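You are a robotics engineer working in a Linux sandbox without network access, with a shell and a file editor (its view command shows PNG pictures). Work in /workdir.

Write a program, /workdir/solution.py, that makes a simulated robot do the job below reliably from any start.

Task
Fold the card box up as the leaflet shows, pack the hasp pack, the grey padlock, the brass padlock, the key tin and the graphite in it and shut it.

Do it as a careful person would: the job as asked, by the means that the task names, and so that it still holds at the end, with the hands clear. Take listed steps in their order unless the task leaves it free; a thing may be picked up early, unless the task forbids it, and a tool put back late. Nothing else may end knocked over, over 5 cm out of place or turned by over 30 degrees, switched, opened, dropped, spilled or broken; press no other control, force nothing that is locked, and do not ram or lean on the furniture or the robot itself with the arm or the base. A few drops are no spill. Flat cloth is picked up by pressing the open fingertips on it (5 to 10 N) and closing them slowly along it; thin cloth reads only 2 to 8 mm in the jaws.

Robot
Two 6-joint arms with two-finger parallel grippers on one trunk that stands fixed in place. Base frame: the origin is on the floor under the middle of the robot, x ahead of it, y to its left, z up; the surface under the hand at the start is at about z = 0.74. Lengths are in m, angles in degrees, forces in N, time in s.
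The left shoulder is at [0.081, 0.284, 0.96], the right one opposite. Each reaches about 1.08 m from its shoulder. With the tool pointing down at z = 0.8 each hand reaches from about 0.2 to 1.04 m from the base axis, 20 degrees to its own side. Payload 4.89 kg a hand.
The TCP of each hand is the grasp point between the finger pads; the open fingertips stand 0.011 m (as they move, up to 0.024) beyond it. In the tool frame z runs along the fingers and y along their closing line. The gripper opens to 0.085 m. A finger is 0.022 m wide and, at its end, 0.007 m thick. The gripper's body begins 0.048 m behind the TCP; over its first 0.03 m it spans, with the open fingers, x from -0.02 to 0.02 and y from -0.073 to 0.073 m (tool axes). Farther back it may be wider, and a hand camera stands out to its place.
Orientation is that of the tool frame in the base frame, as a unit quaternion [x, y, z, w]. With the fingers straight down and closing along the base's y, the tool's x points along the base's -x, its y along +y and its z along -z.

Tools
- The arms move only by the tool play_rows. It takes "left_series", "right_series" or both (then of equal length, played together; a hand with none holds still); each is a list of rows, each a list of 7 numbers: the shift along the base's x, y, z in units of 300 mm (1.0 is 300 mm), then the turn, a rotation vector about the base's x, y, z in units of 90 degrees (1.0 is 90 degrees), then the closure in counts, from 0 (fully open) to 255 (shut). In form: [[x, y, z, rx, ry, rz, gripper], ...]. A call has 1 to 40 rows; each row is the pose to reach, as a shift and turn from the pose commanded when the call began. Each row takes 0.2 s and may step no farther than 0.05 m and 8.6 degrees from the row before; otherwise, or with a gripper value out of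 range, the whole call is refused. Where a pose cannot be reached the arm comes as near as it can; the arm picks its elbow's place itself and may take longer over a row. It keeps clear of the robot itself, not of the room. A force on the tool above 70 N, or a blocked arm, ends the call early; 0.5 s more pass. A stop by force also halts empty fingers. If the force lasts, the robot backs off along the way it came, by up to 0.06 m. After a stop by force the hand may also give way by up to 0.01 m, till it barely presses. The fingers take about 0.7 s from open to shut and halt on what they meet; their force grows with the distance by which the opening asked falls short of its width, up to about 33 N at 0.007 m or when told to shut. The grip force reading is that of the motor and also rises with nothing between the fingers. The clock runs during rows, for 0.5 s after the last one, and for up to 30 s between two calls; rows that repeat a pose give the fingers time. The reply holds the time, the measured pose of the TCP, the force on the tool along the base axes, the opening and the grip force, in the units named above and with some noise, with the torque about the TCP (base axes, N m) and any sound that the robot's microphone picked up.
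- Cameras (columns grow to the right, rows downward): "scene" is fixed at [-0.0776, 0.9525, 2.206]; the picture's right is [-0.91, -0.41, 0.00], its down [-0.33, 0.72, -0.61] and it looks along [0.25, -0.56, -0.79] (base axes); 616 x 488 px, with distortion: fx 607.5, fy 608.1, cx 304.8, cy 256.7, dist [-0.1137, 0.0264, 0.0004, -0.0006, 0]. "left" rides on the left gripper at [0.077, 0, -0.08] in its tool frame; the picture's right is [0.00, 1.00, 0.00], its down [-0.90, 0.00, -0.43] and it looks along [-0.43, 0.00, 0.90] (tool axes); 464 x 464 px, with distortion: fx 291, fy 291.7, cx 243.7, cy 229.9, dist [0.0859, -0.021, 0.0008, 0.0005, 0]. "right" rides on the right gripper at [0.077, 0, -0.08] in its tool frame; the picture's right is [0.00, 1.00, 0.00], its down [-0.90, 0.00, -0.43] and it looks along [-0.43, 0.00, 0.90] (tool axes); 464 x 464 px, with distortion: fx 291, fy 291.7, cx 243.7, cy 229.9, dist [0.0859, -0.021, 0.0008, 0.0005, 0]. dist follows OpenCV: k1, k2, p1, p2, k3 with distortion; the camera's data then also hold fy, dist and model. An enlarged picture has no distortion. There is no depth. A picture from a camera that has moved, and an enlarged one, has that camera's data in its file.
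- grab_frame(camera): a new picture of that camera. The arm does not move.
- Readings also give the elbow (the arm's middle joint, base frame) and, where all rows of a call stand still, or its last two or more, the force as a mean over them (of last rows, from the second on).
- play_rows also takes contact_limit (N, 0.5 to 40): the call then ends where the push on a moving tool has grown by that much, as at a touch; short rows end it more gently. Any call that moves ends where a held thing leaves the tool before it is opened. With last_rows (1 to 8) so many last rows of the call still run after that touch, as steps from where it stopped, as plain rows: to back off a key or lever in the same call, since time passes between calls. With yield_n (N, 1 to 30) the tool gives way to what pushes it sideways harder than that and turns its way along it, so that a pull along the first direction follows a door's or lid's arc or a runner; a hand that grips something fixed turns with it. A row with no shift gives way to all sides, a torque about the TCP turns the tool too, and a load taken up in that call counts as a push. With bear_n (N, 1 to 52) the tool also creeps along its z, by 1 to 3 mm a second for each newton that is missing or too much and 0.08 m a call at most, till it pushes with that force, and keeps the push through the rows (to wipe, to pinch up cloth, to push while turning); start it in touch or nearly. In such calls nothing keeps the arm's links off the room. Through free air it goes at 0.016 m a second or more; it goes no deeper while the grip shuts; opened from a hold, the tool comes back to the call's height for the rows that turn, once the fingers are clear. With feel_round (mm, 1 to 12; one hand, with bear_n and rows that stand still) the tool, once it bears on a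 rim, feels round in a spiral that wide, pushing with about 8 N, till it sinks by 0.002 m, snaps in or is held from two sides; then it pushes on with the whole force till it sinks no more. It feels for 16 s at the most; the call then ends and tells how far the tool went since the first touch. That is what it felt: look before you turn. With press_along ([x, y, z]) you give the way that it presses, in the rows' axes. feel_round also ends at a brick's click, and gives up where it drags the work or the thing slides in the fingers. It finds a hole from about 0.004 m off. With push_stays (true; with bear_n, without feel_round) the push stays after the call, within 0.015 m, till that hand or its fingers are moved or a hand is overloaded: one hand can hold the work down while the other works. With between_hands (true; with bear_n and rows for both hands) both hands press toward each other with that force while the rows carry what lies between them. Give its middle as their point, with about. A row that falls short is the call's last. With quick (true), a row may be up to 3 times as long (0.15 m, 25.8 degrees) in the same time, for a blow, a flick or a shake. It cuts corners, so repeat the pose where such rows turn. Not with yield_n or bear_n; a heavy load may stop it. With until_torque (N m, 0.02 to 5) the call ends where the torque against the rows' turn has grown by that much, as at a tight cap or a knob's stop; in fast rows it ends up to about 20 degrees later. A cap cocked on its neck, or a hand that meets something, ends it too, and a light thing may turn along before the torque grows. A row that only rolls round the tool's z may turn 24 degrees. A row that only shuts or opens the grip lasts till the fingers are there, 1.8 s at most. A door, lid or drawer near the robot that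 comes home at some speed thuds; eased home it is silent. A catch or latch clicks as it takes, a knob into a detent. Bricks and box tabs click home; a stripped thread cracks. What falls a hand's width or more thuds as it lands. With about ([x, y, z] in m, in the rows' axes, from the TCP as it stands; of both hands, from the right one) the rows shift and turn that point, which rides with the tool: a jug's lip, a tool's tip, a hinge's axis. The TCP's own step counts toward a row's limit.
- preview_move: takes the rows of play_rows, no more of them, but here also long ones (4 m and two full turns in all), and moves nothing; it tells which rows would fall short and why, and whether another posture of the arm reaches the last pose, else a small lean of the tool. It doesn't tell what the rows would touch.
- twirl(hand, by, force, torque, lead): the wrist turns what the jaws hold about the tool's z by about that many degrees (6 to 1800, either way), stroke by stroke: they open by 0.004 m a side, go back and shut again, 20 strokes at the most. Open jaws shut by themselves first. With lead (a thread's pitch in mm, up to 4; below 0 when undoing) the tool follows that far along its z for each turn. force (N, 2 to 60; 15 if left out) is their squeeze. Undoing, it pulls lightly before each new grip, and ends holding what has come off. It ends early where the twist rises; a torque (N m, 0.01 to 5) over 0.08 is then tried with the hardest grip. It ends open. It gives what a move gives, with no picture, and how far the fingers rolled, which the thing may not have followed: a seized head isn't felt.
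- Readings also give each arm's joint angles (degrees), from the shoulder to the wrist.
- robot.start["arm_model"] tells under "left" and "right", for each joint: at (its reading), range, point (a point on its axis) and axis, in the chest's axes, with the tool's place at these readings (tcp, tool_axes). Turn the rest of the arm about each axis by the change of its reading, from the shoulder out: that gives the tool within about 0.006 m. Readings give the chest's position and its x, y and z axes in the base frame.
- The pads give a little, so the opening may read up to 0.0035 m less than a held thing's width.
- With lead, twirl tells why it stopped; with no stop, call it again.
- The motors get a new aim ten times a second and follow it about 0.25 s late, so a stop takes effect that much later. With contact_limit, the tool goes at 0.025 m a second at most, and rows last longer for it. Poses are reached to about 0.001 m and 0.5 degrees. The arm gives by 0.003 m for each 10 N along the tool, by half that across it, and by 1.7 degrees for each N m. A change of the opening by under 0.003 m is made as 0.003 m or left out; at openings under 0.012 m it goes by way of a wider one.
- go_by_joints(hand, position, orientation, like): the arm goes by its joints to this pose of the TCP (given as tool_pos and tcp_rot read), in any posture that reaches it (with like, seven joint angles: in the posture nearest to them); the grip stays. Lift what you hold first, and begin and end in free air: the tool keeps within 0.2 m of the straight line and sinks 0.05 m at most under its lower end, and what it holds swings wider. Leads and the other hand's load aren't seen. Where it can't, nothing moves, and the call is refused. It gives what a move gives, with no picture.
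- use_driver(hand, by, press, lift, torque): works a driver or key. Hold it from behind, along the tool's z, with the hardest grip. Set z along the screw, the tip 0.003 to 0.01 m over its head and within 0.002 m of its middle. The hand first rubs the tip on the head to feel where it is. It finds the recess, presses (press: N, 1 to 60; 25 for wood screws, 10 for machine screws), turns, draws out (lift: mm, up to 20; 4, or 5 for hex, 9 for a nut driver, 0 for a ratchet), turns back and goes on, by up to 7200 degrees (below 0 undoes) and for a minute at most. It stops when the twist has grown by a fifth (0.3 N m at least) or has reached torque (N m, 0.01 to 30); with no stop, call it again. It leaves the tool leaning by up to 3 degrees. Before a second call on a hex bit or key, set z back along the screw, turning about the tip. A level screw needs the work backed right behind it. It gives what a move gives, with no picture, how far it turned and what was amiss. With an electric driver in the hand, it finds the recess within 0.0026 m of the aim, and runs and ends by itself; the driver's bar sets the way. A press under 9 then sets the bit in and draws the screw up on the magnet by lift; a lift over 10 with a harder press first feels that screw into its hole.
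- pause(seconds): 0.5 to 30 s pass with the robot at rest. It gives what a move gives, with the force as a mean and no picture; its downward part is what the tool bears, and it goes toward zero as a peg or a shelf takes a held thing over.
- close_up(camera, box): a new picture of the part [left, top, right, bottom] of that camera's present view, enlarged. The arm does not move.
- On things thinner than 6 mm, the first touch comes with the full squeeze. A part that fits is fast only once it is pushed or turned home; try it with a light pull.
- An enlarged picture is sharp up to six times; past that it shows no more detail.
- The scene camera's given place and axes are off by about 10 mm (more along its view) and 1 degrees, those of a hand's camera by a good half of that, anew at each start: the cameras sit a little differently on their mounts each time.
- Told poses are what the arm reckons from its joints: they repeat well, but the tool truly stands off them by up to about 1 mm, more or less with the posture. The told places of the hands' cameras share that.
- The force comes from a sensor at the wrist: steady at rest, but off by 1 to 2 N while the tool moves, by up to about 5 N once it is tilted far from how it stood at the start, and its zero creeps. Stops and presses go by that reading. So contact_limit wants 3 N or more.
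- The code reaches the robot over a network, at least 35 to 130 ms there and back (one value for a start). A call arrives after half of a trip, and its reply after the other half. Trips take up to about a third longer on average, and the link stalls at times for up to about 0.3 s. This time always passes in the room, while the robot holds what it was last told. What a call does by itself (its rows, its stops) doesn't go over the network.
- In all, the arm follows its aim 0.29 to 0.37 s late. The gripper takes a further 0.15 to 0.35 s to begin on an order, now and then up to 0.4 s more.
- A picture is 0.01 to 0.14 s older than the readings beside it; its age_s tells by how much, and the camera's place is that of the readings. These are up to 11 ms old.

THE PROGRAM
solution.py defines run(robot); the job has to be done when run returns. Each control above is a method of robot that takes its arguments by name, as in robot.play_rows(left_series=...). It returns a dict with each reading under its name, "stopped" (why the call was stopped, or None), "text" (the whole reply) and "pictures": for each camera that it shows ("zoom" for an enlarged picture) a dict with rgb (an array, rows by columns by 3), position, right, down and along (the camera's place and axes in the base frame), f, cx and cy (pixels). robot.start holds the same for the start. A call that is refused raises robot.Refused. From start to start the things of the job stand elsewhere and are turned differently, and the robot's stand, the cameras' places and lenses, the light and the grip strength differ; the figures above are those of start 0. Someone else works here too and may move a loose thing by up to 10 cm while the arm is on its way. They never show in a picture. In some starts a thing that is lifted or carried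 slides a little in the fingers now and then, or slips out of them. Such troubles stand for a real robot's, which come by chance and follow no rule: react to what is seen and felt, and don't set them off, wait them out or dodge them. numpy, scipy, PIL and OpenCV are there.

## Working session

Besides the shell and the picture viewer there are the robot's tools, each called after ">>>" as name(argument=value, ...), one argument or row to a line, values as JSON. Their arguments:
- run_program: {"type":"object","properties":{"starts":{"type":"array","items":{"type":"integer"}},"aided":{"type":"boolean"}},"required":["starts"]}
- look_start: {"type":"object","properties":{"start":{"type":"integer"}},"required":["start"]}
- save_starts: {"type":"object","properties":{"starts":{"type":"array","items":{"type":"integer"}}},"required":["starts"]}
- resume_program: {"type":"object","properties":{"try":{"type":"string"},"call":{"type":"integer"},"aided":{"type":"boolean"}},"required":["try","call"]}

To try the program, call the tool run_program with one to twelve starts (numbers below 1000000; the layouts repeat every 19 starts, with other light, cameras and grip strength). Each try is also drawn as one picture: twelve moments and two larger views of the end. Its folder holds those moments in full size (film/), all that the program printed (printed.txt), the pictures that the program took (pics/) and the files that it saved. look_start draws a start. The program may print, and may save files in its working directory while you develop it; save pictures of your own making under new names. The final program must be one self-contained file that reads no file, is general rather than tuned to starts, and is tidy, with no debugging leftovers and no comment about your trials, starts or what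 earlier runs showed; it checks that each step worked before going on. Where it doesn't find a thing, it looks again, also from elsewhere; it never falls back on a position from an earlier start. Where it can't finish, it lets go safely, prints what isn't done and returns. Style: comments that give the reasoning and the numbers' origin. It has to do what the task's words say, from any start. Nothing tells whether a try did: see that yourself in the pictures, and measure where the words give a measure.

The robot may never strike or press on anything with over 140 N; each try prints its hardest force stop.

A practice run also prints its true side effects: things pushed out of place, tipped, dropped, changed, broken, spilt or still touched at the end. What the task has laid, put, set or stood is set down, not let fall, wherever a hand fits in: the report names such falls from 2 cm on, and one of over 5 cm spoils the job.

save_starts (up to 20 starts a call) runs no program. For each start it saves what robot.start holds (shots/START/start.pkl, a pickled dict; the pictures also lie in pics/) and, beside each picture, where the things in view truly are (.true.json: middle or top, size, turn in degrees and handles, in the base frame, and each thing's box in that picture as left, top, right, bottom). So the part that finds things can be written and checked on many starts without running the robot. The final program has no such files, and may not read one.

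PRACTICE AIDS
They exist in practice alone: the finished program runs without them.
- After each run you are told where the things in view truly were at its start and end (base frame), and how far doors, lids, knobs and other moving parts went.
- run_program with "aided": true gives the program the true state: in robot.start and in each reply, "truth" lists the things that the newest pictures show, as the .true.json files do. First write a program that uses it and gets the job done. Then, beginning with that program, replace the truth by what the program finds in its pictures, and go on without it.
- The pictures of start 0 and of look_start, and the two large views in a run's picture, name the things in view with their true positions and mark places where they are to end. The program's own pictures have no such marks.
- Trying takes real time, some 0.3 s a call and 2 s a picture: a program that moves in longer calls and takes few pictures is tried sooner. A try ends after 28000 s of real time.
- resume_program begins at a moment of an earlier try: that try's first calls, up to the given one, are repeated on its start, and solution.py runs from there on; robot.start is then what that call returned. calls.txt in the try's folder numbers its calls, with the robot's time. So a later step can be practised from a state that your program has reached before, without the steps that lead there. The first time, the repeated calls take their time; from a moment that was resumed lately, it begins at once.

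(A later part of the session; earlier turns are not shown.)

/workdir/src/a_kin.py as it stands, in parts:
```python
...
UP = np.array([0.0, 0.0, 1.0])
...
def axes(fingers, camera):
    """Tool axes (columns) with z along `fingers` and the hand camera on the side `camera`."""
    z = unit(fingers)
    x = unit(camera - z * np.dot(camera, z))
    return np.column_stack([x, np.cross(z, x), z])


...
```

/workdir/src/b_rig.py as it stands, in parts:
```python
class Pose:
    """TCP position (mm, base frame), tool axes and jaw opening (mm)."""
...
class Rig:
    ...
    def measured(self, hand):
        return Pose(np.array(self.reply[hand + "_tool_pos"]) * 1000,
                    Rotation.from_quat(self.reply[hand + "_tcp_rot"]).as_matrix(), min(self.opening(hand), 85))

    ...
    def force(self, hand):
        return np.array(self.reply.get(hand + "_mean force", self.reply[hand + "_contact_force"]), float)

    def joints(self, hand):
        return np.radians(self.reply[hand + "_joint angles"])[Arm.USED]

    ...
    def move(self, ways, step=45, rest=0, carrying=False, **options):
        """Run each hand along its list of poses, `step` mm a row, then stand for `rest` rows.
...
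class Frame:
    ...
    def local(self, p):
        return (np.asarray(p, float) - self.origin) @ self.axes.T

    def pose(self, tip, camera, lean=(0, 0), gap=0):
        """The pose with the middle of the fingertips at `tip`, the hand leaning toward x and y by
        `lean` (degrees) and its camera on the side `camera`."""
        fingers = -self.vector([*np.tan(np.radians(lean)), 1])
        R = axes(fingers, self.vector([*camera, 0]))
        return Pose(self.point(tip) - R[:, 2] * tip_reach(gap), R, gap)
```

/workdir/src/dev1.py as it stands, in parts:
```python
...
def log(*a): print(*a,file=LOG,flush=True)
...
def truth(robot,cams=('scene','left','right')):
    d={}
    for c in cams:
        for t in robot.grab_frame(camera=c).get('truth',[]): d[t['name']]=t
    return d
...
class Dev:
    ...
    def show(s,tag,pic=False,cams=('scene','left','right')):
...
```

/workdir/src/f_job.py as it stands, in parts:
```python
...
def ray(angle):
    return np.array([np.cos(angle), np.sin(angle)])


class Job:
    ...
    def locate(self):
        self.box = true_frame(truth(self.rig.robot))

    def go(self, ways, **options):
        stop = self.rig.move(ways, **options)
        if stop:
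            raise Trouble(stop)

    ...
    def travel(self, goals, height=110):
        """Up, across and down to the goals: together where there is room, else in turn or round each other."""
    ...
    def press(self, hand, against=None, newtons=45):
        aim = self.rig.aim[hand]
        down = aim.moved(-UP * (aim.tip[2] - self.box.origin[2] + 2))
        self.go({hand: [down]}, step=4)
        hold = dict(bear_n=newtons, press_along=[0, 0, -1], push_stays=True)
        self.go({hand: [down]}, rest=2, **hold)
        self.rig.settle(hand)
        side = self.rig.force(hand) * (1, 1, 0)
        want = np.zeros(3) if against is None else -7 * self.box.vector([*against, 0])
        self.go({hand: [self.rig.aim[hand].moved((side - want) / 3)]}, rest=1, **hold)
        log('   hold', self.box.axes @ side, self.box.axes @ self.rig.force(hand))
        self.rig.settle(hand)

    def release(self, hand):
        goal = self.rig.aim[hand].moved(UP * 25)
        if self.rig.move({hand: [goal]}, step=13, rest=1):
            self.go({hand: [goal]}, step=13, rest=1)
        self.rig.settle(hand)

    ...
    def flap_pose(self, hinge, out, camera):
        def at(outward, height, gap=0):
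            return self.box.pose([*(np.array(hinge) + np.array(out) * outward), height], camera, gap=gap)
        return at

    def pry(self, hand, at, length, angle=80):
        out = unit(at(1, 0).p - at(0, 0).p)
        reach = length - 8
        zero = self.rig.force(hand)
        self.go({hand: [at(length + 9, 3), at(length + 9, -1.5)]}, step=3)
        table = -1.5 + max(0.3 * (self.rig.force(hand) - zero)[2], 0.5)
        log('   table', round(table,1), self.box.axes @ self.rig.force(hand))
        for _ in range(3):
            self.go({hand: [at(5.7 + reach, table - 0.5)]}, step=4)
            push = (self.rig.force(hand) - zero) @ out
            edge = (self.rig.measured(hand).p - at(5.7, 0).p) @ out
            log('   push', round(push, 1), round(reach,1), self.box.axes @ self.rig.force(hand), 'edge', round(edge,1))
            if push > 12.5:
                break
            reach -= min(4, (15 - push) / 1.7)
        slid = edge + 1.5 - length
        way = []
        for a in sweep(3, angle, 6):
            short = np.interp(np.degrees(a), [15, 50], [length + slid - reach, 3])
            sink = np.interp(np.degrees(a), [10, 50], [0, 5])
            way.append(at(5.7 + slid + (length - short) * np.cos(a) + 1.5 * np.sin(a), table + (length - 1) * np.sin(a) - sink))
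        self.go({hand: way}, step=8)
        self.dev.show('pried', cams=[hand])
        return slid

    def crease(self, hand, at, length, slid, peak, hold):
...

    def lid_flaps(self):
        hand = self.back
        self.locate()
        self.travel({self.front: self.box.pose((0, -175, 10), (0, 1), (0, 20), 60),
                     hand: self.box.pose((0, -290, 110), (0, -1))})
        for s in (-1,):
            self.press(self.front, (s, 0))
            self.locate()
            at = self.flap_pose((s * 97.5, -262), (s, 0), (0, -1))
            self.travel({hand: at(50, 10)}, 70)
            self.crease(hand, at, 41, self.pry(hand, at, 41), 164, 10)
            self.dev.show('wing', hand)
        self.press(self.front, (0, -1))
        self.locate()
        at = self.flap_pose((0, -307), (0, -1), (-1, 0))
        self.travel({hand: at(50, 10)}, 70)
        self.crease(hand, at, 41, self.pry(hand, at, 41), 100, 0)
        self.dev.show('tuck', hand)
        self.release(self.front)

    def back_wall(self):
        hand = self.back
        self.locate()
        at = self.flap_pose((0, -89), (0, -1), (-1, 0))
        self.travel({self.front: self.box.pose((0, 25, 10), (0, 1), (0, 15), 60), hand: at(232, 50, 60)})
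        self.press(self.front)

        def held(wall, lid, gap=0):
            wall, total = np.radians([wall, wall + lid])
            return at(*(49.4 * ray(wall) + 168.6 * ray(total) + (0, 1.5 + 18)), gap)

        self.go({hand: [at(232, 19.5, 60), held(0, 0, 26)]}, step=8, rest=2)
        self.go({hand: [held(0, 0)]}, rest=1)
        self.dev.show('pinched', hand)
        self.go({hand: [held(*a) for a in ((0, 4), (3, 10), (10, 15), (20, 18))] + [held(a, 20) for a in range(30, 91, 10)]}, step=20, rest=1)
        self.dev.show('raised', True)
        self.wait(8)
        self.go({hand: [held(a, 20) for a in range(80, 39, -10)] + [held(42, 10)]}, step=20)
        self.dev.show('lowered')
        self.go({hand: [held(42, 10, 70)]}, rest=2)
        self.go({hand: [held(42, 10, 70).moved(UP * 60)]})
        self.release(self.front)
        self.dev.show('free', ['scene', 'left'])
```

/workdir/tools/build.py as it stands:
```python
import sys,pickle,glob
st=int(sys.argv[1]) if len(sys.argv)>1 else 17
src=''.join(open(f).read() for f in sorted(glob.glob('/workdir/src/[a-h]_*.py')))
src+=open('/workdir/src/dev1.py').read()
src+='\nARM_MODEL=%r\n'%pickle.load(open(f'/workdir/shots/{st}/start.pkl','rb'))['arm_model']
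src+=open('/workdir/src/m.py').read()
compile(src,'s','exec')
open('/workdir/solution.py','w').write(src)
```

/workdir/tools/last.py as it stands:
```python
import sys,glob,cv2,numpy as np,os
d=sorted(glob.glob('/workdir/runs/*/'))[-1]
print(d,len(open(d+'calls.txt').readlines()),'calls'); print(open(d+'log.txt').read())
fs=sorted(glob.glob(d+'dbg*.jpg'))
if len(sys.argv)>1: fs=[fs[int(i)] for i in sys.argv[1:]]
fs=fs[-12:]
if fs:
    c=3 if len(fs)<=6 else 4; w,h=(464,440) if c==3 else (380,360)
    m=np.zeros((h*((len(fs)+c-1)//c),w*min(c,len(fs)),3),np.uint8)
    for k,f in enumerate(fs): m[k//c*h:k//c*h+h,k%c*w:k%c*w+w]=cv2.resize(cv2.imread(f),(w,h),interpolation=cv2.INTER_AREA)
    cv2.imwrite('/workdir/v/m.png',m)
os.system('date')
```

View /workdir/v/m.png

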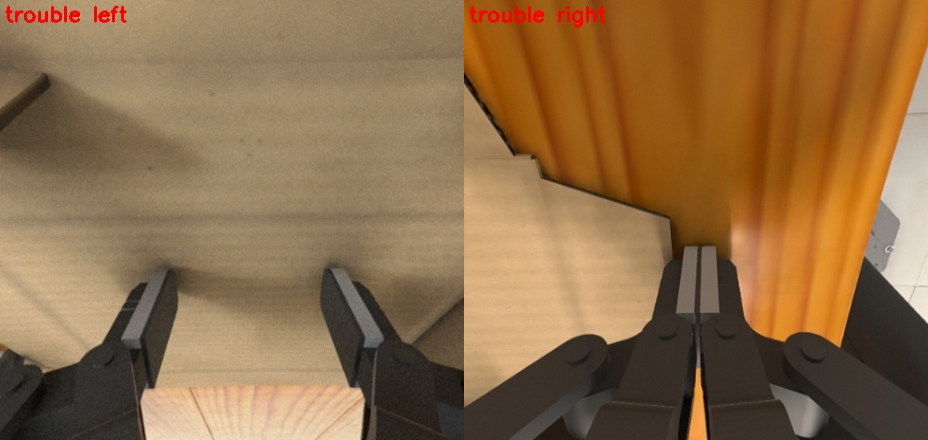

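```bash
cd /workdir && sed -n 190,200p runs/030_start17/calls.txt | cut -c1-200; ls runs/030_start17; cat > src/m.py <<'E'

def run(robot):
    j=Job(robot); g=j.rig
    for tip in ((-147,-262),(-147,-330),(150,-262)):
        j.travel({'right':j.box.pose((*tip,5),(0,-1))},70)
        for z in (2,1,0.5,0,-0.5,-1,-1.5,-2,-2.5,-3):
            st=g.move({'right':[j.box.pose((*tip,z),(0,-1))]},rest=1)
            log(tip,z,j.box.local(g.measured('right').tip),j.box.axes@g.force('right'),st and st[:80])
            if st or g.force('right')[2]>15: break
E
python3 tools/build.py 17
```

```text
190 246.9 s grab_frame
191 247.0 s grab_frame
192 251.8 s play_rows
193 253.2 s play_rows
194 255.0 s play_rows
195 256.9 s play_rows
196 257.1 s grab_frame
197 257.2 s grab_frame
198 257.3 s grab_frame
199 260.4 s play_rows
200 262.3 s play_rows
calls.txt
dbg00.jpg
dbg01.jpg
film
film.png
log.txt
pics
printed.txt
solution.py
```

>>> resume_program(
  try="030_start17",
  call=199,
  aided=true,
)

```text
start 17: the program ran to its end; ended at 300 s after 36 calls; force stops 0; side effects: kit box lid is still touched; picture: runs/031_start17/film.png
truly, at the start (base frame, m): card box middle [0.435, -0.168, 0.741], turned 166.0 degrees; hasp pack middle [0.537, 0.242, 0.76], turned -45.0 degrees; card box inside top [0.434, -0.17, 0.743], turned 166.0 degrees; grey padlock middle [0.533, 0.126, 0.76], turned -45.0 degrees; brass padlock middle [0.469, 0.186, 0.759], turned -45.0 degrees; key tin middle [0.634, 0.193, 0.76], turned -45.0 degrees; graphite middle [0.592, 0.286, 0.76], turned -45.0 degrees; box leaflet middle [0.832, -0.185, 0.873], turned -89.0 degrees; card box left front ear middle [0.585, -0.088, 0.741], turned to -0.0 degrees (shut 90.0, open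 0.0); card box left side middle [0.557, -0.199, 0.741], turned to 0.0 degrees (shut 90.0, open 0.0); card box left back ear middle [0.529, -0.309, 0.741], turned to 0.0 degrees (shut 90.0, open 0.0); shed set board middle [0.556, 0.207, 0.745], turned -45.0 degrees; card box front wall middle [0.463, -0.058, 0.741], turned to -0.0 degrees (shut 90.0, open 0.0); card box wall top middle [0.469, -0.031, 0.741], turned to -0.0 degrees (shut 90.0, open 0.0); card box inner wall middle [0.476, -0.004, 0.741], turned to -0.0 degrees (shut 90.0, open 0.0); card box back wall middle [0.407, -0.279, 0.741], turned to -0.0 degrees (shut 90.0, open 0.0)
truly, at the end (base frame, m): card box middle [0.5, -0.171, 0.742], turned -180.0 degrees; hasp pack middle [0.537, 0.242, 0.76], turned -45.0 degrees; grey padlock middle [0.533, 0.126, 0.76], turned -45.0 degrees; brass padlock middle [0.469, 0.186, 0.759], turned -45.0 degrees; key tin middle [0.634, 0.193, 0.76], turned -45.0 degrees; graphite middle [0.592, 0.286, 0.76], turned -45.0 degrees; card box lid middle [0.5, -0.393, 0.741], turned to 0.1 degrees (shut 90.0, open 0.0); card box back wall middle [0.5, -0.285, 0.741], turned to -0.1 degrees (shut 90.0, open 0.0); card box left lid wing middle [0.596, -0.396, 0.76], turned to 93.8 degrees (shut 90.0, open 0.0); card box right back ear middle [0.427, -0.26, 0.765], turned to 83.3 degrees (shut 90.0, open 0.0); card box left back ear middle [0.575, -0.26, 0.766], turned to 82.8 degrees (shut 90.0, open 0.0); card box right lid wing middle [0.384, -0.396, 0.742], turned to 0.2 degrees (shut 90.0, open 0.0); card box lid flap middle [0.5, -0.497, 0.742], turned to 0.0 degrees (shut 90.0, open 0.0); card box right side middle [0.399, -0.171, 0.766], turned to 91.5 degrees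 (shut 90.0, open 0.0); card box left side middle [0.602, -0.171, 0.766], turned to 89.7 degrees (shut 90.0, open 0.0); card box wall top middle [0.5, -0.085, 0.79], turned to 91.8 degrees (shut 90.0, open 0.0)
truly, parts that move: card box left front ear turns from 90 (shut) to 0 (open) degrees: -0 at the start, -0 to -0 on the way, -0 at the end; card box left side turns from 90 (shut) to 0 (open) degrees: 0 at the start, 0 to 89.8 on the way, 89.7 at the end; card box left back ear turns from 90 (shut) to 0 (open) degrees: 0 at the start, 0 to 82.9 on the way, 82.8 at the end; card box front wall turns from 90 (shut) to 0 (open) degrees: -0 at the start, -0 to 89.5 on the way, 89.4 at the end; card box wall top turns from 90 (shut) to 0 (open) degrees: -0 at the start, -0 to 93.5 on the way, 91.8 at the end; card box inner wall turns from 90 (shut) to 0 (open) degrees: -0 at the start, -0 to -0 on the way, -0 at the end; card box back wall turns from 90 (shut) to 0 (open) degrees: -0 at the start, -0.1 to 0.1 on the way, -0.1 at the end; card box lid turns from 90 (shut) to 0 (open) degrees: 0.1 at the start, 0 to 0.1 on the way, 0.1 at the end
```

```bash
cd /workdir && python3 tools/last.py
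```

```text
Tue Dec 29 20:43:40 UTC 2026
/workdir/runs/031_start17/ 235 calls
(-147, -262) 2 [-147.2 -261.6    2.4] [ 0.8  0.8 -0.6] None
(-147, -262) 1 [-147.1 -262.3    1. ] [ 0.8  0.2 -0.5] None
(-147, -262) 0.5 [-147.1 -262.3    1. ] [ 1.1  0.1 -0.7] None
(-147, -262) 0 [-146.8 -261.7   -0.2] [ 0.5 -0.1 -0.3] None
(-147, -262) -0.5 [-146.8 -261.7   -0.1] [ 0.6 -0.3 -0.3] None
(-147, -262) -1 [-146.6 -262.2   -0.5] [0.4 0.  1. ] None
(-147, -262) -1.5 [-147.  -261.9   -0.5] [ 1.1 -0.6  1.8] None
(-147, -262) -2 [-147.  -262.    -0.5] [-0.2  1.3  5.4] None
(-147, -262) -2.5 [-147.  -262.    -0.5] [0.1 1.2 5.1] None
(-147, -262) -3 [-147.  -262.    -0.5] [-0.7  1.4  8.7] None
(-147, -330) 2 [-146.6 -329.8    2.5] [0.7 0.4 0.1] None
(-147, -330) 1 [-146.6 -330.4    0.9] [0.9 0.9 0. ] None
(-147, -330) 0.5 [-146.7 -330.3    0.8] [0.6 0.4 0.4] None
(-147, -330) 0 [-147.1 -329.8    0.5] [ 0.5  0.7 -0.1] None
(-147, -330) -0.5 [-147.  -329.5   -0.4] [0.7 0.7 0.1] None
(-147, -330) -1 [-146.8 -329.7   -0.4] [0.5 1.  0. ] None
(-147, -330) -1.5 [-146.8 -329.7   -0.5] [0.8 0.7 1.4] None
(-147, -330) -2 [-146.9 -329.6   -0.5] [1.2 0.2 4.4] None
(-147, -330) -2.5 [-146.9 -329.6   -0.5] [1.2 0.1 4.3] None
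(-147, -330) -3 [-146.9 -329.7   -0.5] [0.7 0.6 7.6] None
(150, -262) 2 [ 150.2 -261.3    2.7] [0.1 0.5 0.4] None
(150, -262) 1 [ 150.2 -261.8    1.4] [ 0.7  0.7 -0.4] None
(150, -262) 0.5 [ 150.2 -261.8    1.5] [ 0.7  0.8 -0.3] None
(150, -262) 0 [ 149.8 -261.4    0.3] [ 0.5  0.3 -0.6] None
(150, -262) -0.5 [ 150.  -261.9    0.1] [ 0.5  0.3 -0.6] None
(150, -262) -1 [ 149.9 -261.8    0.1] [ 0.3  0.6 -0.3] None
(150, -262) -1.5 [ 150.2 -261.9   -0.5] [-0.4  1.6  1.9] None
(150, -262) -2 [ 150.2 -261.9   -0.5] [-0.3  1.5  2. ] None
(150, -262) -2.5 [ 150.2 -262.    -0.5] [1.2 0.1 2.9] None
(150, -262) -3 [ 150.2 -262.    -0.5] [0.6 0.1 5.2] None
```

```bash
cd /workdir && cat > src/m.py <<'E'

def run(robot):
    j=Job(robot); g=j.rig
    for tip in ((-147,-262),(-160,-262),(-120,-380)):
        P=lambda z:j.box.pose((*tip,z),(0,-1))
        j.travel({'right':P(10)},70 if tip[1]<-300 else 10)
        for name,way,o in [('same',[P(3),P(-1.5)],dict(step=3)),('same',[P(3),P(-1.5)],dict(step=3)),('deep',[P(3),P(-4)],dict(step=2)),('slow',[P(2),P(-4)],dict(step=1)),('limit',[P(2),P(-4)],dict(step=2,contact_limit=3))]:
            st=g.move({'right':way},**o)
            log(tip,name,j.box.local(g.measured('right').tip),j.box.axes@g.force('right'),st and st[:90])
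            g.move({'right':[P(10)]},step=8)
E
python3 tools/build.py 17
```

```text
(no output)
```

>>> resume_program(
  try="030_start17",
  call=199,
  aided=true,
)

```text
start 17: the program ran to its end; ended at 316 s after 36 calls; force stops 2, the hardest at 256 N; side effects: kit box lid is still touched; picture: runs/032_start17/film.png
truly, at the start (base frame, m): card box middle [0.435, -0.168, 0.741], turned 166.0 degrees; hasp pack middle [0.537, 0.242, 0.76], turned -45.0 degrees; card box inside top [0.434, -0.17, 0.743], turned 166.0 degrees; grey padlock middle [0.533, 0.126, 0.76], turned -45.0 degrees; brass padlock middle [0.469, 0.186, 0.759], turned -45.0 degrees; key tin middle [0.634, 0.193, 0.76], turned -45.0 degrees; graphite middle [0.592, 0.286, 0.76], turned -45.0 degrees; box leaflet middle [0.832, -0.185, 0.873], turned -89.0 degrees; card box left front ear middle [0.585, -0.088, 0.741], turned to -0.0 degrees (shut 90.0, open 0.0); card box left side middle [0.557, -0.199, 0.741], turned to 0.0 degrees (shut 90.0, open 0.0); card box left back ear middle [0.529, -0.309, 0.741], turned to 0.0 degrees (shut 90.0, open 0.0); shed set board middle [0.556, 0.207, 0.745], turned -45.0 degrees; card box front wall middle [0.463, -0.058, 0.741], turned to -0.0 degrees (shut 90.0, open 0.0); card box wall top middle [0.469, -0.031, 0.741], turned to -0.0 degrees (shut 90.0, open 0.0); card box inner wall middle [0.476, -0.004, 0.741], turned to -0.0 degrees (shut 90.0, open 0.0); card box back wall middle [0.407, -0.279, 0.741], turned to -0.0 degrees (shut 90.0, open 0.0)
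truly, at the end (base frame, m): card box middle [0.501, -0.171, 0.741], turned -180.0 degrees; hasp pack middle [0.537, 0.242, 0.76], turned -45.0 degrees; grey padlock middle [0.533, 0.126, 0.76], turned -45.0 degrees; brass padlock middle [0.469, 0.186, 0.759], turned -45.0 degrees; key tin middle [0.634, 0.193, 0.76], turned -45.0 degrees; graphite middle [0.592, 0.286, 0.76], turned -45.0 degrees; card box lid middle [0.502, -0.393, 0.741], turned to 0.0 degrees (shut 90.0, open 0.0); card box back wall middle [0.502, -0.285, 0.741], turned to -0.0 degrees (shut 90.0, open 0.0); card box right back ear middle [0.428, -0.26, 0.765], turned to 83.3 degrees (shut 90.0, open 0.0); card box left back ear middle [0.576, -0.26, 0.766], turned to 82.8 degrees (shut 90.0, open 0.0); card box left lid wing middle [0.598, -0.396, 0.761], turned to 93.8 degrees (shut 90.0, open 0.0); card box right lid wing middle [0.386, -0.396, 0.742], turned to 0.2 degrees (shut 90.0, open 0.0); card box lid flap middle [0.502, -0.497, 0.742], turned to 0.0 degrees (shut 90.0, open 0.0); card box right side middle [0.401, -0.171, 0.766], turned to 91.5 degrees (shut 90.0, open 0.0); card box left side middle [0.603, -0.171, 0.766], turned to 89.7 degrees (shut 90.0, open 0.0); card box wall top middle [0.501, -0.085, 0.79], turned to 91.8 degrees (shut 90.0, open 0.0)
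truly, parts that move: card box left front ear turns from 90 (shut) to 0 (open) degrees: -0 at the start, -0 to -0 on the way, -0 at the end; card box left side turns from 90 (shut) to 0 (open) degrees: 0 at the start, 0 to 89.8 on the way, 89.7 at the end; card box left back ear turns from 90 (shut) to 0 (open) degrees: 0 at the start, 0 to 82.8 on the way, 82.8 at the end; card box front wall turns from 90 (shut) to 0 (open) degrees: -0 at the start, -0 to -0 on the way, -0 at the end; card box wall top turns from 90 (shut) to 0 (open) degrees: -0 at the start, -0 to 91.8 on the way, 91.8 at the end; card box inner wall turns from 90 (shut) to 0 (open) degrees: -0 at the start, -0 to -0 on the way, -0 at the end; card box back wall turns from 90 (shut) to 0 (open) degrees: -0 at the start, -0.1 to -0 on the way, -0 at the end; card box lid turns from 90 (shut) to 0 (open) degrees: 0.1 at the start, 0 to 0.1 on the way, 0 at the end
```

```bash
cd /workdir && python3 tools/last.py
```

```text
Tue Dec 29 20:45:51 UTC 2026
/workdir/runs/032_start17/ 235 calls
(-147, -262) same [-147.  -261.6    0.1] [1.9 0.  0.2] None
(-147, -262) same [-146.7 -262.    -0.4] [-8.3  5.5 33.6] None
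(-147, -262) deep [-146.8 -262.1   -0.5] [-0.6  0.3 11.5] None
(-147, -262) slow [-146.9 -261.3   -0.5] [-0.7  2.8 12.3] None
(-147, -262) limit [-147.1 -262.2   -0.3] [0.7 0.3 1. ] stopped in row 7 (right hand): the force on the tool changed by as much as was asked; the 
(-160, -262) same [-159.7 -261.4   -0.2] [-0.2 -0.1  3.5] None
(-160, -262) same [-160.1 -261.5   -0.5] [-0.2 -0.1  2.7] None
(-160, -262) deep [-158.4 -262.1    3.5] [ 6.3 -1.8  7.6] stopped in row 8 (right hand): the force on the tool passed its limit at 256 N (the readin
(-160, -262) slow [-160.  -261.5   -0.4] [-1.6  1.7 13.1] None
(-160, -262) limit [-160.6 -261.    -0.2] [-0.2  0.8  0.6] stopped in row 7 (right hand): the force on the tool changed by as much as was asked; the 
(-120, -380) same [-120.3 -380.1   -0.5] [-0.9  0.9  3.7] None
(-120, -380) same [-120.2 -379.9   -0.2] [-2.1  2.6  5.8] None
(-120, -380) deep [-120.  -380.    -0.3] [-1.7  1.7 11.9] None
(-120, -380) slow [-120.2 -380.    -0.3] [-1.9  1.1 12.7] None
(-120, -380) limit [-120.4 -380.    -0.4] [ 0.1  0.5 -0.2] stopped in row 7 (right hand): the force on the tool changed by as much as was asked; the 
```

```bash
cd /workdir && cat > src/m.py <<'E'

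def run(robot):
    j=Job(robot); g=j.rig
    j.release('left')
    rng=np.random.default_rng(0)
    for R in (280,320,360,410,470):
        xy=np.array([60,-420])+R*ray(np.radians(-22 if R<400 else -27))
        P=lambda z:j.box.pose((*j.box.local([*xy,740])[:2],z),(0,-1))
        j.travel({'right':P(4)},40)
        for step in (4,2,0.8):
            out=[]
            for k in range(6 if step>1 else 4):
                st=g.move({'right':[P(-2.5-rng.random()*2)]},step=step)
                out.append('STOP'+re.search(r'at (\d+) N',st).group(1) if st else f"{g.force('right')[2]:.0f}")
                g.move({'right':[P(2+rng.random()*2)]},step=8)
            log(R,np.degrees(g.joints('right')[2]).round(),step,*out)
E
python3 tools/build.py 17
```

```text
(no output)
```

>>> resume_program(
  try="030_start17",
  call=199,
  aided=true,
)

```text
start 17: the program ran to its end; ended at 474 s after 169 calls; force stops 6, the hardest at 106 N; side effects: none; picture: runs/033_start17/film.png
truly, at the start (base frame, m): card box middle [0.435, -0.168, 0.741], turned 166.0 degrees; hasp pack middle [0.537, 0.242, 0.76], turned -45.0 degrees; card box inside top [0.434, -0.17, 0.743], turned 166.0 degrees; grey padlock middle [0.533, 0.126, 0.76], turned -45.0 degrees; brass padlock middle [0.469, 0.186, 0.759], turned -45.0 degrees; key tin middle [0.634, 0.193, 0.76], turned -45.0 degrees; graphite middle [0.592, 0.286, 0.76], turned -45.0 degrees; box leaflet middle [0.832, -0.185, 0.873], turned -89.0 degrees; card box left front ear middle [0.585, -0.088, 0.741], turned to -0.0 degrees (shut 90.0, open 0.0); card box left side middle [0.557, -0.199, 0.741], turned to 0.0 degrees (shut 90.0, open 0.0); card box left back ear middle [0.529, -0.309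, 0.741], turned to 0.0 degrees (shut 90.0, open 0.0); shed set board middle [0.556, 0.207, 0.745], turned -45.0 degrees; card box front wall middle [0.463, -0.058, 0.741], turned to -0.0 degrees (shut 90.0, open 0.0); card box wall top middle [0.469, -0.031, 0.741], turned to -0.0 degrees (shut 90.0, open 0.0); card box inner wall middle [0.476, -0.004, 0.741], turned to -0.0 degrees (shut 90.0, open 0.0); card box back wall middle [0.407, -0.279, 0.741], turned to -0.0 degrees (shut 90.0, open 0.0)
truly, at the end (base frame, m): card box middle [0.506, -0.176, 0.741], turned -179.0 degrees; hasp pack middle [0.537, 0.242, 0.76], turned -45.0 degrees; grey padlock middle [0.533, 0.126, 0.76], turned -45.0 degrees; brass padlock middle [0.469, 0.186, 0.759], turned -45.0 degrees; key tin middle [0.634, 0.193, 0.76], turned -45.0 degrees; graphite middle [0.592, 0.286, 0.76], turned -45.0 degrees; card box back wall middle [0.508, -0.29, 0.741], turned to -0.0 degrees (shut 90.0, open 0.0); card box lid middle [0.51, -0.398, 0.741], turned to 0.0 degrees (shut 90.0, open 0.0); card box right back ear middle [0.434, -0.266, 0.765], turned to 83.2 degrees (shut 90.0, open 0.0); card box left back ear middle [0.581, -0.264, 0.766], turned to 82.7 degrees (shut 90.0, open 0.0); card box right lid wing middle [0.394, -0.403, 0.742], turned to 0.2 degrees (shut 90.0, open 0.0); card box left lid wing middle [0.605, -0.4, 0.761], turned to 93.7 degrees (shut 90.0, open 0.0); card box lid flap middle [0.511, -0.502, 0.742], turned to 0.0 degrees (shut 90.0, open 0.0); card box right side middle [0.405, -0.178, 0.766], turned to 91.5 degrees (shut 90.0, open 0.0); card box left side middle [0.607, -0.174, 0.766], turned to 89.7 degrees (shut 90.0, open 0.0); card box wall top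 middle [0.504, -0.09, 0.79], turned to 91.7 degrees (shut 90.0, open 0.0)
truly, parts that move: card box left front ear turns from 90 (shut) to 0 (open) degrees: -0 at the start, -0 to -0 on the way, -0 at the end; card box left side turns from 90 (shut) to 0 (open) degrees: 0 at the start, 0 to 89.8 on the way, 89.7 at the end; card box left back ear turns from 90 (shut) to 0 (open) degrees: 0 at the start, 0 to 82.8 on the way, 82.7 at the end; card box front wall turns from 90 (shut) to 0 (open) degrees: -0 at the start, -0 to -0 on the way, -0 at the end; card box wall top turns from 90 (shut) to 0 (open) degrees: -0 at the start, -0 to 91.8 on the way, 91.7 at the end; card box inner wall turns from 90 (shut) to 0 (open) degrees: -0 at the start, -0 to -0 on the way, -0 at the end; card box back wall turns from 90 (shut) to 0 (open) degrees: -0 at the start, -0.1 to -0 on the way, -0 at the end; card box lid turns from 90 (shut) to 0 (open) degrees: 0.1 at the start, 0 to 0.1 on the way, 0 at the end
```

```bash
cd /workdir && python3 tools/last.py
```

```text
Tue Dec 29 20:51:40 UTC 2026
/workdir/runs/033_start17/ 368 calls
280 159.0 4 STOP97 15 STOP88 11 11 STOP92
280 159.0 2 14 13 13 10 STOP106 17
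280 159.0 0.8 13 17 17 17
320 152.0 4 11 13 STOP70 13 10 10
320 152.0 2 8 8 6 10 9 7
320 152.0 0.8 9 6 6 6
360 146.0 4 6 6 5 STOP70 9 9
360 146.0 2 9 12 12 8 8 11
360 146.0 0.8 6 12 6 12
410 138.0 4 6 11 10 11 8 10
410 138.0 2 6 11 12 11 11 11
410 138.0 0.8 8 11 9 12
470 129.0 4 6 8 11 8 10 10
470 129.0 2 8 10 8 5 9 5
470 129.0 0.8 5 8 11 10
```

```bash
cd /workdir && python3 - <<'E'
s=open('src/f_job.py').read()
a=s.index('    def lid_flaps(self'); b=s.index('    def back_wall(self')
s=s[:a]+'''    def wing(self, s):
        self.locate()
        at = self.flap_pose((s * 97.5, -205), (s, 0), (0, 1))
        self.travel({'right': self.box.pose((-s * 25, -287, 10), (0, -1), (0, -20), 50), 'left': at(50, 10)})
        self.press('right', (s, 0))
        self.crease('left', at, 41, self.pry('left', at, 41), 164, 10)
        self.dev.show('wing', 'left')
        self.release('right')

    def tuck(self):
        hand = self.back
        self.locate()
        at = self.flap_pose((0, -307), (0, -1), (-1, 0))
        self.travel({self.front: self.box.pose((0, -175, 10), (0, 1), (0, 20), 60), hand: at(50, 10)})
        self.press(self.front, (0, -1))
        self.crease(hand, at, 41, self.pry(hand, at, 41), 100, 0)
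        self.dev.show('tuck', hand)
        self.release(self.front)

'''+s[b:]
s=s.replace("self.go({hand: [at(length + 9, 3), at(length + 9, -1.5)]}, step=3)","self.go({hand: [at(length + 9, 3)]}, step=4)\n        self.go({hand: [at(length + 9, -1.5)]}, step=1, rest=1)")
s=s.replace("self.go({hand: [down]}, step=4)\n        hold","self.go({hand: [down]}, step=2)\n        hold")
open('src/f_job.py','w').write(s)
open('src/m.py','w').write('''
def run(robot):
    j=Job(robot)
    try:
        j.wing(-1); j.tuck(); j.back_wall()
    except Trouble as e:
        log('TROUBLE',e); j.dev.show('trouble',True)
''')
E
python3 tools/build.py 17; sed -n 183,192p runs/030_start17/calls.txt
```

```text
183 243.8 s grab_frame
184 245.3 s play_rows
185 246.4 s play_rows
186 246.5 s grab_frame
187 246.6 s grab_frame
188 246.7 s grab_frame
189 246.8 s grab_frame
190 246.9 s grab_frame
191 247.0 s grab_frame
192 251.8 s play_rows
```

>>> resume_program(
  try="030_start17",
  call=185,
  aided=true,
)

```text
start 17: the program ran to its end; ended at 355 s after 84 calls; force stops 0; side effects: none; picture: runs/034_start17/film.png
truly, at the start (base frame, m): card box middle [0.435, -0.168, 0.741], turned 166.0 degrees; hasp pack middle [0.537, 0.242, 0.76], turned -45.0 degrees; card box inside top [0.434, -0.17, 0.743], turned 166.0 degrees; grey padlock middle [0.533, 0.126, 0.76], turned -45.0 degrees; brass padlock middle [0.469, 0.186, 0.759], turned -45.0 degrees; key tin middle [0.634, 0.193, 0.76], turned -45.0 degrees; graphite middle [0.592, 0.286, 0.76], turned -45.0 degrees; box leaflet middle [0.832, -0.185, 0.873], turned -89.0 degrees; card box left front ear middle [0.585, -0.088, 0.741], turned to -0.0 degrees (shut 90.0, open 0.0); card box left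 side middle [0.557, -0.199, 0.741], turned to 0.0 degrees (shut 90.0, open 0.0); card box left back ear middle [0.529, -0.309, 0.741], turned to 0.0 degrees (shut 90.0, open 0.0); shed set board middle [0.556, 0.207, 0.745], turned -45.0 degrees; card box front wall middle [0.463, -0.058, 0.741], turned to -0.0 degrees (shut 90.0, open 0.0); card box wall top middle [0.469, -0.031, 0.741], turned to -0.0 degrees (shut 90.0, open 0.0); card box inner wall middle [0.476, -0.004, 0.741], turned to -0.0 degrees (shut 90.0, open 0.0); card box back wall middle [0.407, -0.279, 0.741], turned to -0.0 degrees (shut 90.0, open 0.0)
truly, at the end (base frame, m): card box middle [0.501, -0.171, 0.741], turned -180.0 degrees; hasp pack middle [0.537, 0.242, 0.76], turned -45.0 degrees; card box inside top [0.501, -0.173, 0.743], turned -180.0 degrees; brass padlock middle [0.469, 0.186, 0.759], turned -45.0 degrees; key tin middle [0.634, 0.193, 0.76], turned -45.0 degrees; graphite middle [0.592, 0.286, 0.76], turned -45.0 degrees; card box inner wall middle [0.501, -0.089, 0.766], turned to 87.4 degrees (shut 90.0, open 0.0); card box wall top middle [0.501, -0.085, 0.79], turned to 91.7 degrees (shut 90.0, open 0.0); card box front wall middle [0.501, -0.082, 0.766], turned to 89.4 degrees (shut 90.0, open 0.0); card box lid flap middle [0.501, -0.422, 0.914], turned to 7.2 degrees (shut 90.0, open 0.0); card box left side middle [0.603, -0.171, 0.766], turned to 89.3 degrees (shut 90.0, open 0.0); card box right side middle [0.399, -0.171, 0.766], turned to 89.8 degrees (shut 90.0, open 0.0); card box left back ear middle [0.575, -0.259, 0.766], turned to 85.5 degrees (shut 90.0, open 0.0); card box back wall middle [0.501, -0.279, 0.758], turned to 41.4 degrees (shut 90.0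, open 0.0); card box right back ear middle [0.427, -0.259, 0.766], turned to 86.1 degrees (shut 90.0, open 0.0); card box lid middle [0.501, -0.354, 0.836], turned to 6.1 degrees (shut 90.0, open 0.0)
truly, parts that move: card box left front ear turns from 90 (shut) to 0 (open) degrees: -0 at the start, -0 to -0 on the way, -0 at the end; card box left side turns from 90 (shut) to 0 (open) degrees: 0 at the start, 0 to 89.8 on the way, 89.3 at the end; card box left back ear turns from 90 (shut) to 0 (open) degrees: 0 at the start, 0 to 90 on the way, 85.5 at the end; card box front wall turns from 90 (shut) to 0 (open) degrees: -0 at the start, -0 to 89.5 on the way, 89.4 at the end; card box wall top turns from 90 (shut) to 0 (open) degrees: -0 at the start, -0 to 93.5 on the way, 91.7 at the end; card box inner wall turns from 90 (shut) to 0 (open) degrees: -0 at the start, -0 to 87.4 on the way, 87.4 at the end; card box back wall turns from 90 (shut) to 0 (open) degrees: -0 at the start, -0.1 to 90.5 on the way, 41.4 at the end; card box lid turns from 90 (shut) to 0 (open) degrees: 0.1 at the start, 0 to 19.8 on the way, 6.1 at the end
```

```bash
cd /workdir && python3 tools/last.py
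```

```text
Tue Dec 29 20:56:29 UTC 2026
/workdir/runs/034_start17/ 269 calls
   hold [-2.5  7.2  0. ] [ 0.9  2.1 42.5]
   table -0.6 [0.3 0.1 2.9]
   push 13.2 33 [-13.3   0.3   3.8] edge 38.7
[264s] pried FL [-7.6  2.3  9.4] FR [ 0.6  2.2 44.6] at[-0.3  0.   2. ] tilt0 rlw=71 llw=94 rbe=83 rs=92 wt=92 fw=89 
[267s] off FL [0.8 0.1 0.4] FR [ 0.4  2.6 45.1] at[-0.3  0.   2. ] tilt0 rlw=34 
[281s] peak FL [-3.5 -0.3  3.4] FR [ 0.3  2.3 45.3] at[-0.3  0.   2. ] tilt0 rlw=156 
[284s] wing FL [-0.3 -0.4 -0.1] FR [ 0.7  2.  45.3] at[-0.3  0.   2. ] tilt0 rlw=93 lbe=83 ls=90 
   hold [-4.4  6.5  0. ] [-3.8  8.2 44.9]
   table -1.0 [0.6 0.2 1.2]
   push 17.1 33 [ -1.3 -16.9   0.5] edge 38.3
[306s] pried FL [-4.4  8.3 45.6] FR [-2.3 -7.1 12.3] at[ 0.2 -0.   2. ] tilt0 tuck=76 
[309s] off FL [-5.5  9.4 45.7] FR [1.  0.3 0.2] at[ 0.2 -0.   2. ] tilt0 tuck=36 
[312s] peak FL [-4.   8.3 45.3] FR [-0.2 -3.6  1.6] at[ 0.2 -0.   2. ] tilt0 tuck=100 
[314s] tuck FL [-4.3  8.5 44.8] FR [ 0.2  0.9 -1.3] at[ 0.2 -0.   2. ] tilt0 tuck=50 
   hold [-4.2  5.7  0. ] [-3.4  1.7 44.1]
[330s] pinched FL [-3.6  2.  44.3] FR [ 0.5 -1.9  2.7] at[-0.2 -0.4  1. ] tilt0 tuck=90 iw=87 
[336s] raised FL [-4.8 -0.1 45.6] FR [ 4.4 -1.3 -2.2] at[-0.2 -0.4  1. ] tilt0 tuck=-20 rs=90 bw=90 lid=20 rbe=90 lbe=90 rfe=90 
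[349s] lowered FL [-4.9  0.1 45.5] FR [0.2 0.7 1.2] at[-0.2 -0.4  1. ] tilt0 tuck=37 lid=10 bw=42 rbe=86 lbe=86 
[355s] free FL [-0.4 -0.6 -0.7] FR [ 0.6  0.8 -0.6] at[-0.2  0.6  1. ] tilt0 tuck=7 bw=41 lid=6 
```

View /workdir/v/m.png

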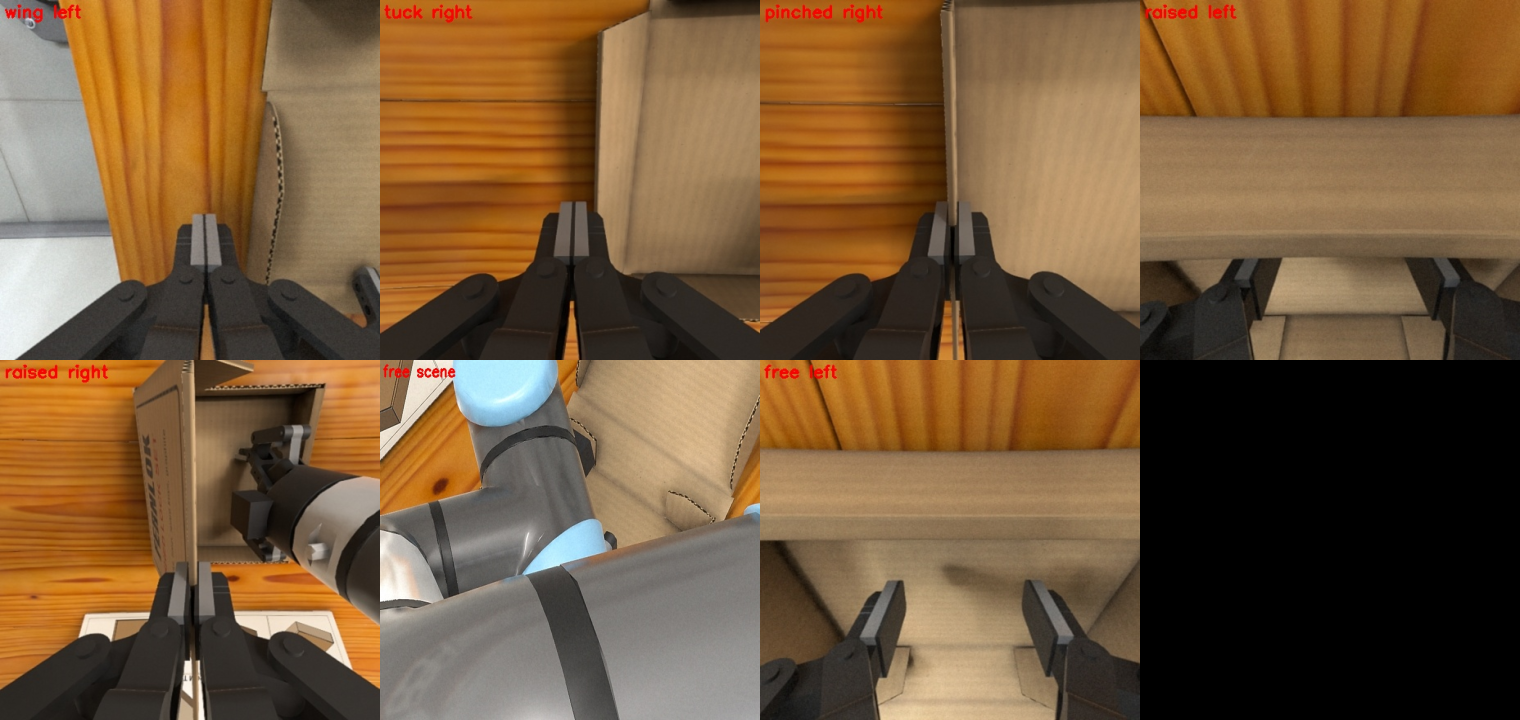

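```bash
cd /workdir && cat > src/m.py <<'E'

def run(robot):
    j=Job(robot); g=j.rig
    hand = j.back
    at = j.flap_pose((0, -307), (0, -1), (-1, 0))
    j.crease(hand, at, 41, 0, 166, 10)
    j.dev.show('tuck', hand)
    j.release(j.front)
    d=truth(robot); c=np.array([556,207,751.])
    R=axes(-UP,np.array([1.,0,0]))
    j.travel({'left':Pose(c+(0,0,150),R,85),'right':Pose(np.array([480,-520,950.]),g.aim['right'].R,0)})
    p=robot.grab_frame(camera='left')
    cv2.imwrite('a.png',p['pictures']['left']['rgb'][...,::-1])
    z=robot.close_up(camera='left',box=[0,0,464,464])['pictures']['zoom']; cv2.imwrite('b.png',z['rgb'][...,::-1]); log(z['rgb'].shape,{k:v for k,v in z.items() if k!='rgb'})
    for t in p['truth']: log(t)
E
python3 tools/build.py 17; grep -n "30[0-9]\.[0-9] s" runs/034_start17/calls.txt
```

```text
221:221 301.4 s play_rows
222:222 302.7 s play_rows
223:223 306.2 s play_rows
224:224 306.4 s grab_frame
225:225 308.7 s play_rows
226:226 308.8 s grab_frame
```

>>> resume_program(
  try="034_start17",
  call=223,
  aided=true,
)

```text
start 17: the program ran to its end; ended at 335 s after 20 calls; force stops 0; side effects: none; picture: runs/035_start17/film.png
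truly, at the start (base frame, m): card box middle [0.435, -0.168, 0.741], turned 166.0 degrees; hasp pack middle [0.537, 0.242, 0.76], turned -45.0 degrees; card box inside top [0.434, -0.17, 0.743], turned 166.0 degrees; grey padlock middle [0.533, 0.126, 0.76], turned -45.0 degrees; brass padlock middle [0.469, 0.186, 0.759], turned -45.0 degrees; key tin middle [0.634, 0.193, 0.76], turned -45.0 degrees; graphite middle [0.592, 0.286, 0.76], turned -45.0 degrees; box leaflet middle [0.832, -0.185, 0.873], turned -89.0 degrees; card box left front ear middle [0.585, -0.088, 0.741], turned to -0.0 degrees (shut 90.0, open 0.0); card box left side middle [0.557, -0.199, 0.741], turned to 0.0 degrees (shut 90.0, open 0.0); card box left back ear middle [0.529, -0.309, 0.741], turned to 0.0 degrees (shut 90.0, open 0.0); shed set board middle [0.556, 0.207, 0.745], turned -45.0 degrees; card box front wall middle [0.463, -0.058, 0.741], turned to -0.0 degrees (shut 90.0, open 0.0); card box wall top middle [0.469, -0.031, 0.741], turned to -0.0 degrees (shut 90.0, open 0.0); card box inner wall middle [0.476, -0.004, 0.741], turned to -0.0 degrees (shut 90.0, open 0.0); card box back wall middle [0.407, -0.279, 0.741], turned to -0.0 degrees (shut 90.0, open 0.0)
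truly, at the end (base frame, m): card box middle [0.5, -0.17, 0.742], turned 180.0 degrees; hasp pack middle [0.537, 0.242, 0.76], turned -45.0 degrees; card box inside top [0.5, -0.172, 0.743], turned 180.0 degrees; grey padlock middle [0.533, 0.126, 0.76], turned -45.0 degrees; brass padlock middle [0.469, 0.186, 0.759], turned -45.0 degrees; key tin middle [0.634, 0.193, 0.76], turned -45.0 degrees; graphite middle [0.592, 0.286, 0.76], turned -45.0 degrees; shed set board middle [0.556, 0.207, 0.745], turned -45.0 degrees; card box lid flap middle [0.5, -0.472, 0.761], turned to 103.1 degrees (shut 90.0, open 0.0); card box right lid wing middle [0.404, -0.396, 0.761], turned to 93.2 degrees (shut 90.0, open 0.0); card box lid middle [0.5, -0.392, 0.741], turned to 0.0 degrees (shut 90.0, open 0.0); card box left lid wing middle [0.596, -0.396, 0.761], turned to 93.8 degrees (shut 90.0, open 0.0); card box back wall middle [0.5, -0.284, 0.742], turned to -0.0 degrees (shut 90.0, open 0.0); card box wall top middle [0.5, -0.084, 0.79], turned to 91.8 degrees (shut 90.0, open 0.0); card box right back ear middle [0.427, -0.259, 0.765], turned to 83.3 degrees (shut 90.0, open 0.0); card box front wall middle [0.5, -0.081, 0.766], turned to 89.4 degrees (shut 90.0, open 0.0)
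truly, parts that move: card box left front ear turns from 90 (shut) to 0 (open) degrees: -0 at the start, -0 to -0 on the way, -0 at the end; card box left side turns from 90 (shut) to 0 (open) degrees: 0 at the start, 0 to 89.8 on the way, 89.7 at the end; card box left back ear turns from 90 (shut) to 0 (open) degrees: 0 at the start, 0 to 82.8 on the way, 82.8 at the end; card box front wall turns from 90 (shut) to 0 (open) degrees: -0 at the start, -0 to 89.4 on the way, 89.4 at the end; card box wall top turns from 90 (shut) to 0 (open) degrees: -0 at the start, -0 to 91.8 on the way, 91.8 at the end; card box inner wall turns from 90 (shut) to 0 (open) degrees: -0 at the start, -0 to 87.4 on the way, 87.4 at the end; card box back wall turns from 90 (shut) to 0 (open) degrees: -0 at the start, -0.1 to -0 on the way, -0 at the end; card box right side turns from 90 (shut) to 0 (open) degrees: 91.6 at the start, 91.5 to 91.6 on the way, 91.5 at the end
```

```bash
cd /workdir && python3 tools/last.py | cut -c1-330; cp $(ls -d runs/*/ | tail -1)b.png v/items.png
```

```text
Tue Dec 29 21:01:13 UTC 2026
/workdir/runs/035_start17/ 243 calls
[309s] off FL [-5.8  9.5 45.7] FR [1.2 0.  0.1] at[0.1 0.2 2. ] tilt0 tuck=37 rbe=83 lbe=83 llw=94 rlw=93 rs=92 ls=90 wt=92 
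[323s] peak FL [-5.   8.8 45.3] FR [ 1.5 -1.7  2.7] at[0.1 0.2 2. ] tilt0 tuck=172 
[327s] tuck FL [-3.9  8.3 45. ] FR [ 0.8  0.6 -0.7] at[0.1 0.2 2. ] tilt0 tuck=103 
(464, 464, 3) {'position': array([0.6, 0.2, 1. ]), 'right': array([ 0., -1.,  0.]), 'down': array([-0.9, -0. ,  0.4]), 'along': array([-0.4, -0. , -0.9]), 'f': 303.5, 'cx': 243.1, 'cy': 230.3, 'age_s': 0.018}
{'name': 'card box', 'centre': [0.5, -0.17, 0.742], 'size': [0.203, 0.178, 0.003], 'yaw': 180.0, 'tilt': 0, 'foot_top_z': [0.74, 0.743]}
{'name': 'hasp pack', 'centre': [0.537, 0.242, 0.76], 'size': [0.092, 0.038, 0.018], 'yaw': -45.0, 'tilt': 0, 'foot_top_z': [0.751, 0.769]}
{'name': 'grey padlock', 'centre': [0.533, 0.126, 0.76], 'size': [0.045, 0.065, 0.018], 'yaw': -45.0, 'tilt': 0, 'foot_top_z': [0.751, 0.769]}
{'name': 'brass padlock', 'centre': [0.469, 0.186, 0.759], 'size': [0.04, 0.059, 0.016], 'yaw': -45.0, 'tilt': 0, 'foot_top_z': [0.751, 0.767]}
{'name': 'key tin', 'centre': [0.634, 0.193, 0.76], 'size': [0.046, 0.046, 0.018], 'yaw': -45.0, 'tilt': 0, 'foot_top_z': [0.751, 0.769]}
{'name': 'graphite', 'centre': [0.592, 0.286, 0.76], 'size': [0.078, 0.026, 0.018], 'yaw': -45.0, 'tilt': 0, 'foot_top_z': [0.751, 0.769]}
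{'name': 'shed set board', 'centre': [0.556, 0.207, 0.745], 'size': [0.2, 0.26, 0.011], 'yaw': -45.0, 'tilt': 0, 'foot_top_z': [0.74, 0.751]}
{'name': 'card box lid flap', 'centre': [0.5, -0.472, 0.761], 'handles': [[0.5, -0.469, 0.774]], 'moves': 'turns', 'axis': [-1.0, 0.0, 0.0], 'pivot': [0.5, -0.476, 0.741], 'now': 103.1, 'shut_open': [90.0, 0.0]}
{'name': 'card box right lid wing', 'centre': [0.404, -0.396, 0.761], 'handles': [[0.405, -0.407, 0.774]], 'moves': 'turns', 'axis': [0.0, 1.0, 0.0], 'pivot': [0.403, -0.392, 0.741], 'now': 93.2, 'shut_open': [90.0, 0.0]}
{'name': 'card box lid', 'centre': [0.5, -0.392, 0.741], 'moves': 'turns', 'axis': [-1.0, 0.0, 0.0], 'pivot': [0.5, -0.308, 0.741], 'now': 0.0, 'shut_open': [90.0, 0.0]}
{'name': 'card box left lid wing', 'centre': [0.596, -0.396, 0.761], 'handles': [[0.595, -0.407, 0.774]], 'moves': 'turns', 'axis': [0.0, -1.0, 0.0], 'pivot': [0.597, -0.393, 0.741], 'now': 93.8, 'shut_open': [90.0, 0.0]}
{'name': 'card box back wall', 'centre': [0.5, -0.284, 0.742], 'moves': 'turns', 'axis': [-1.0, 0.0, 0.0], 'pivot': [0.5, -0.259, 0.742], 'now': -0.0, 'shut_open': [90.0, 0.0]}
{'name': 'card box wall top', 'centre': [0.5, -0.084, 0.79], 'moves': 'turns', 'axis': [1.0, 0.0, 0.0], 'pivot': [0.5, -0.081, 0.79], 'now': 91.8, 'shut_open': [90.0, 0.0]}
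{'name': 'card box right back ear', 'centre': [0.427, -0.259, 0.765], 'handles': [[0.447, -0.261, 0.76]], 'moves': 'turns', 'axis': [0.03, 0.0, 1.0], 'pivot': [0.399, -0.256, 0.767], 'now': 83.3, 'shut_open': [90.0, 0.0]}
{'name': 'card box front wall', 'centre': [0.5, -0.081, 0.766], 'moves': 'turns', 'axis': [1.0, 0.0, 0.0], 'pivot': [0.5, -0.081, 0.741], 'now': 89.4, 'shut_open': [90.0, 0.0]}
{'name': 'card box right side', 'centre': [0.399, -0.17, 0.766], 'moves': 'turns', 'axis': [0.0, 1.0, 0.0], 'pivot': [0.399, -0.17, 0.742], 'now': 91.5, 'shut_open': [90.0, 0.0]}
```

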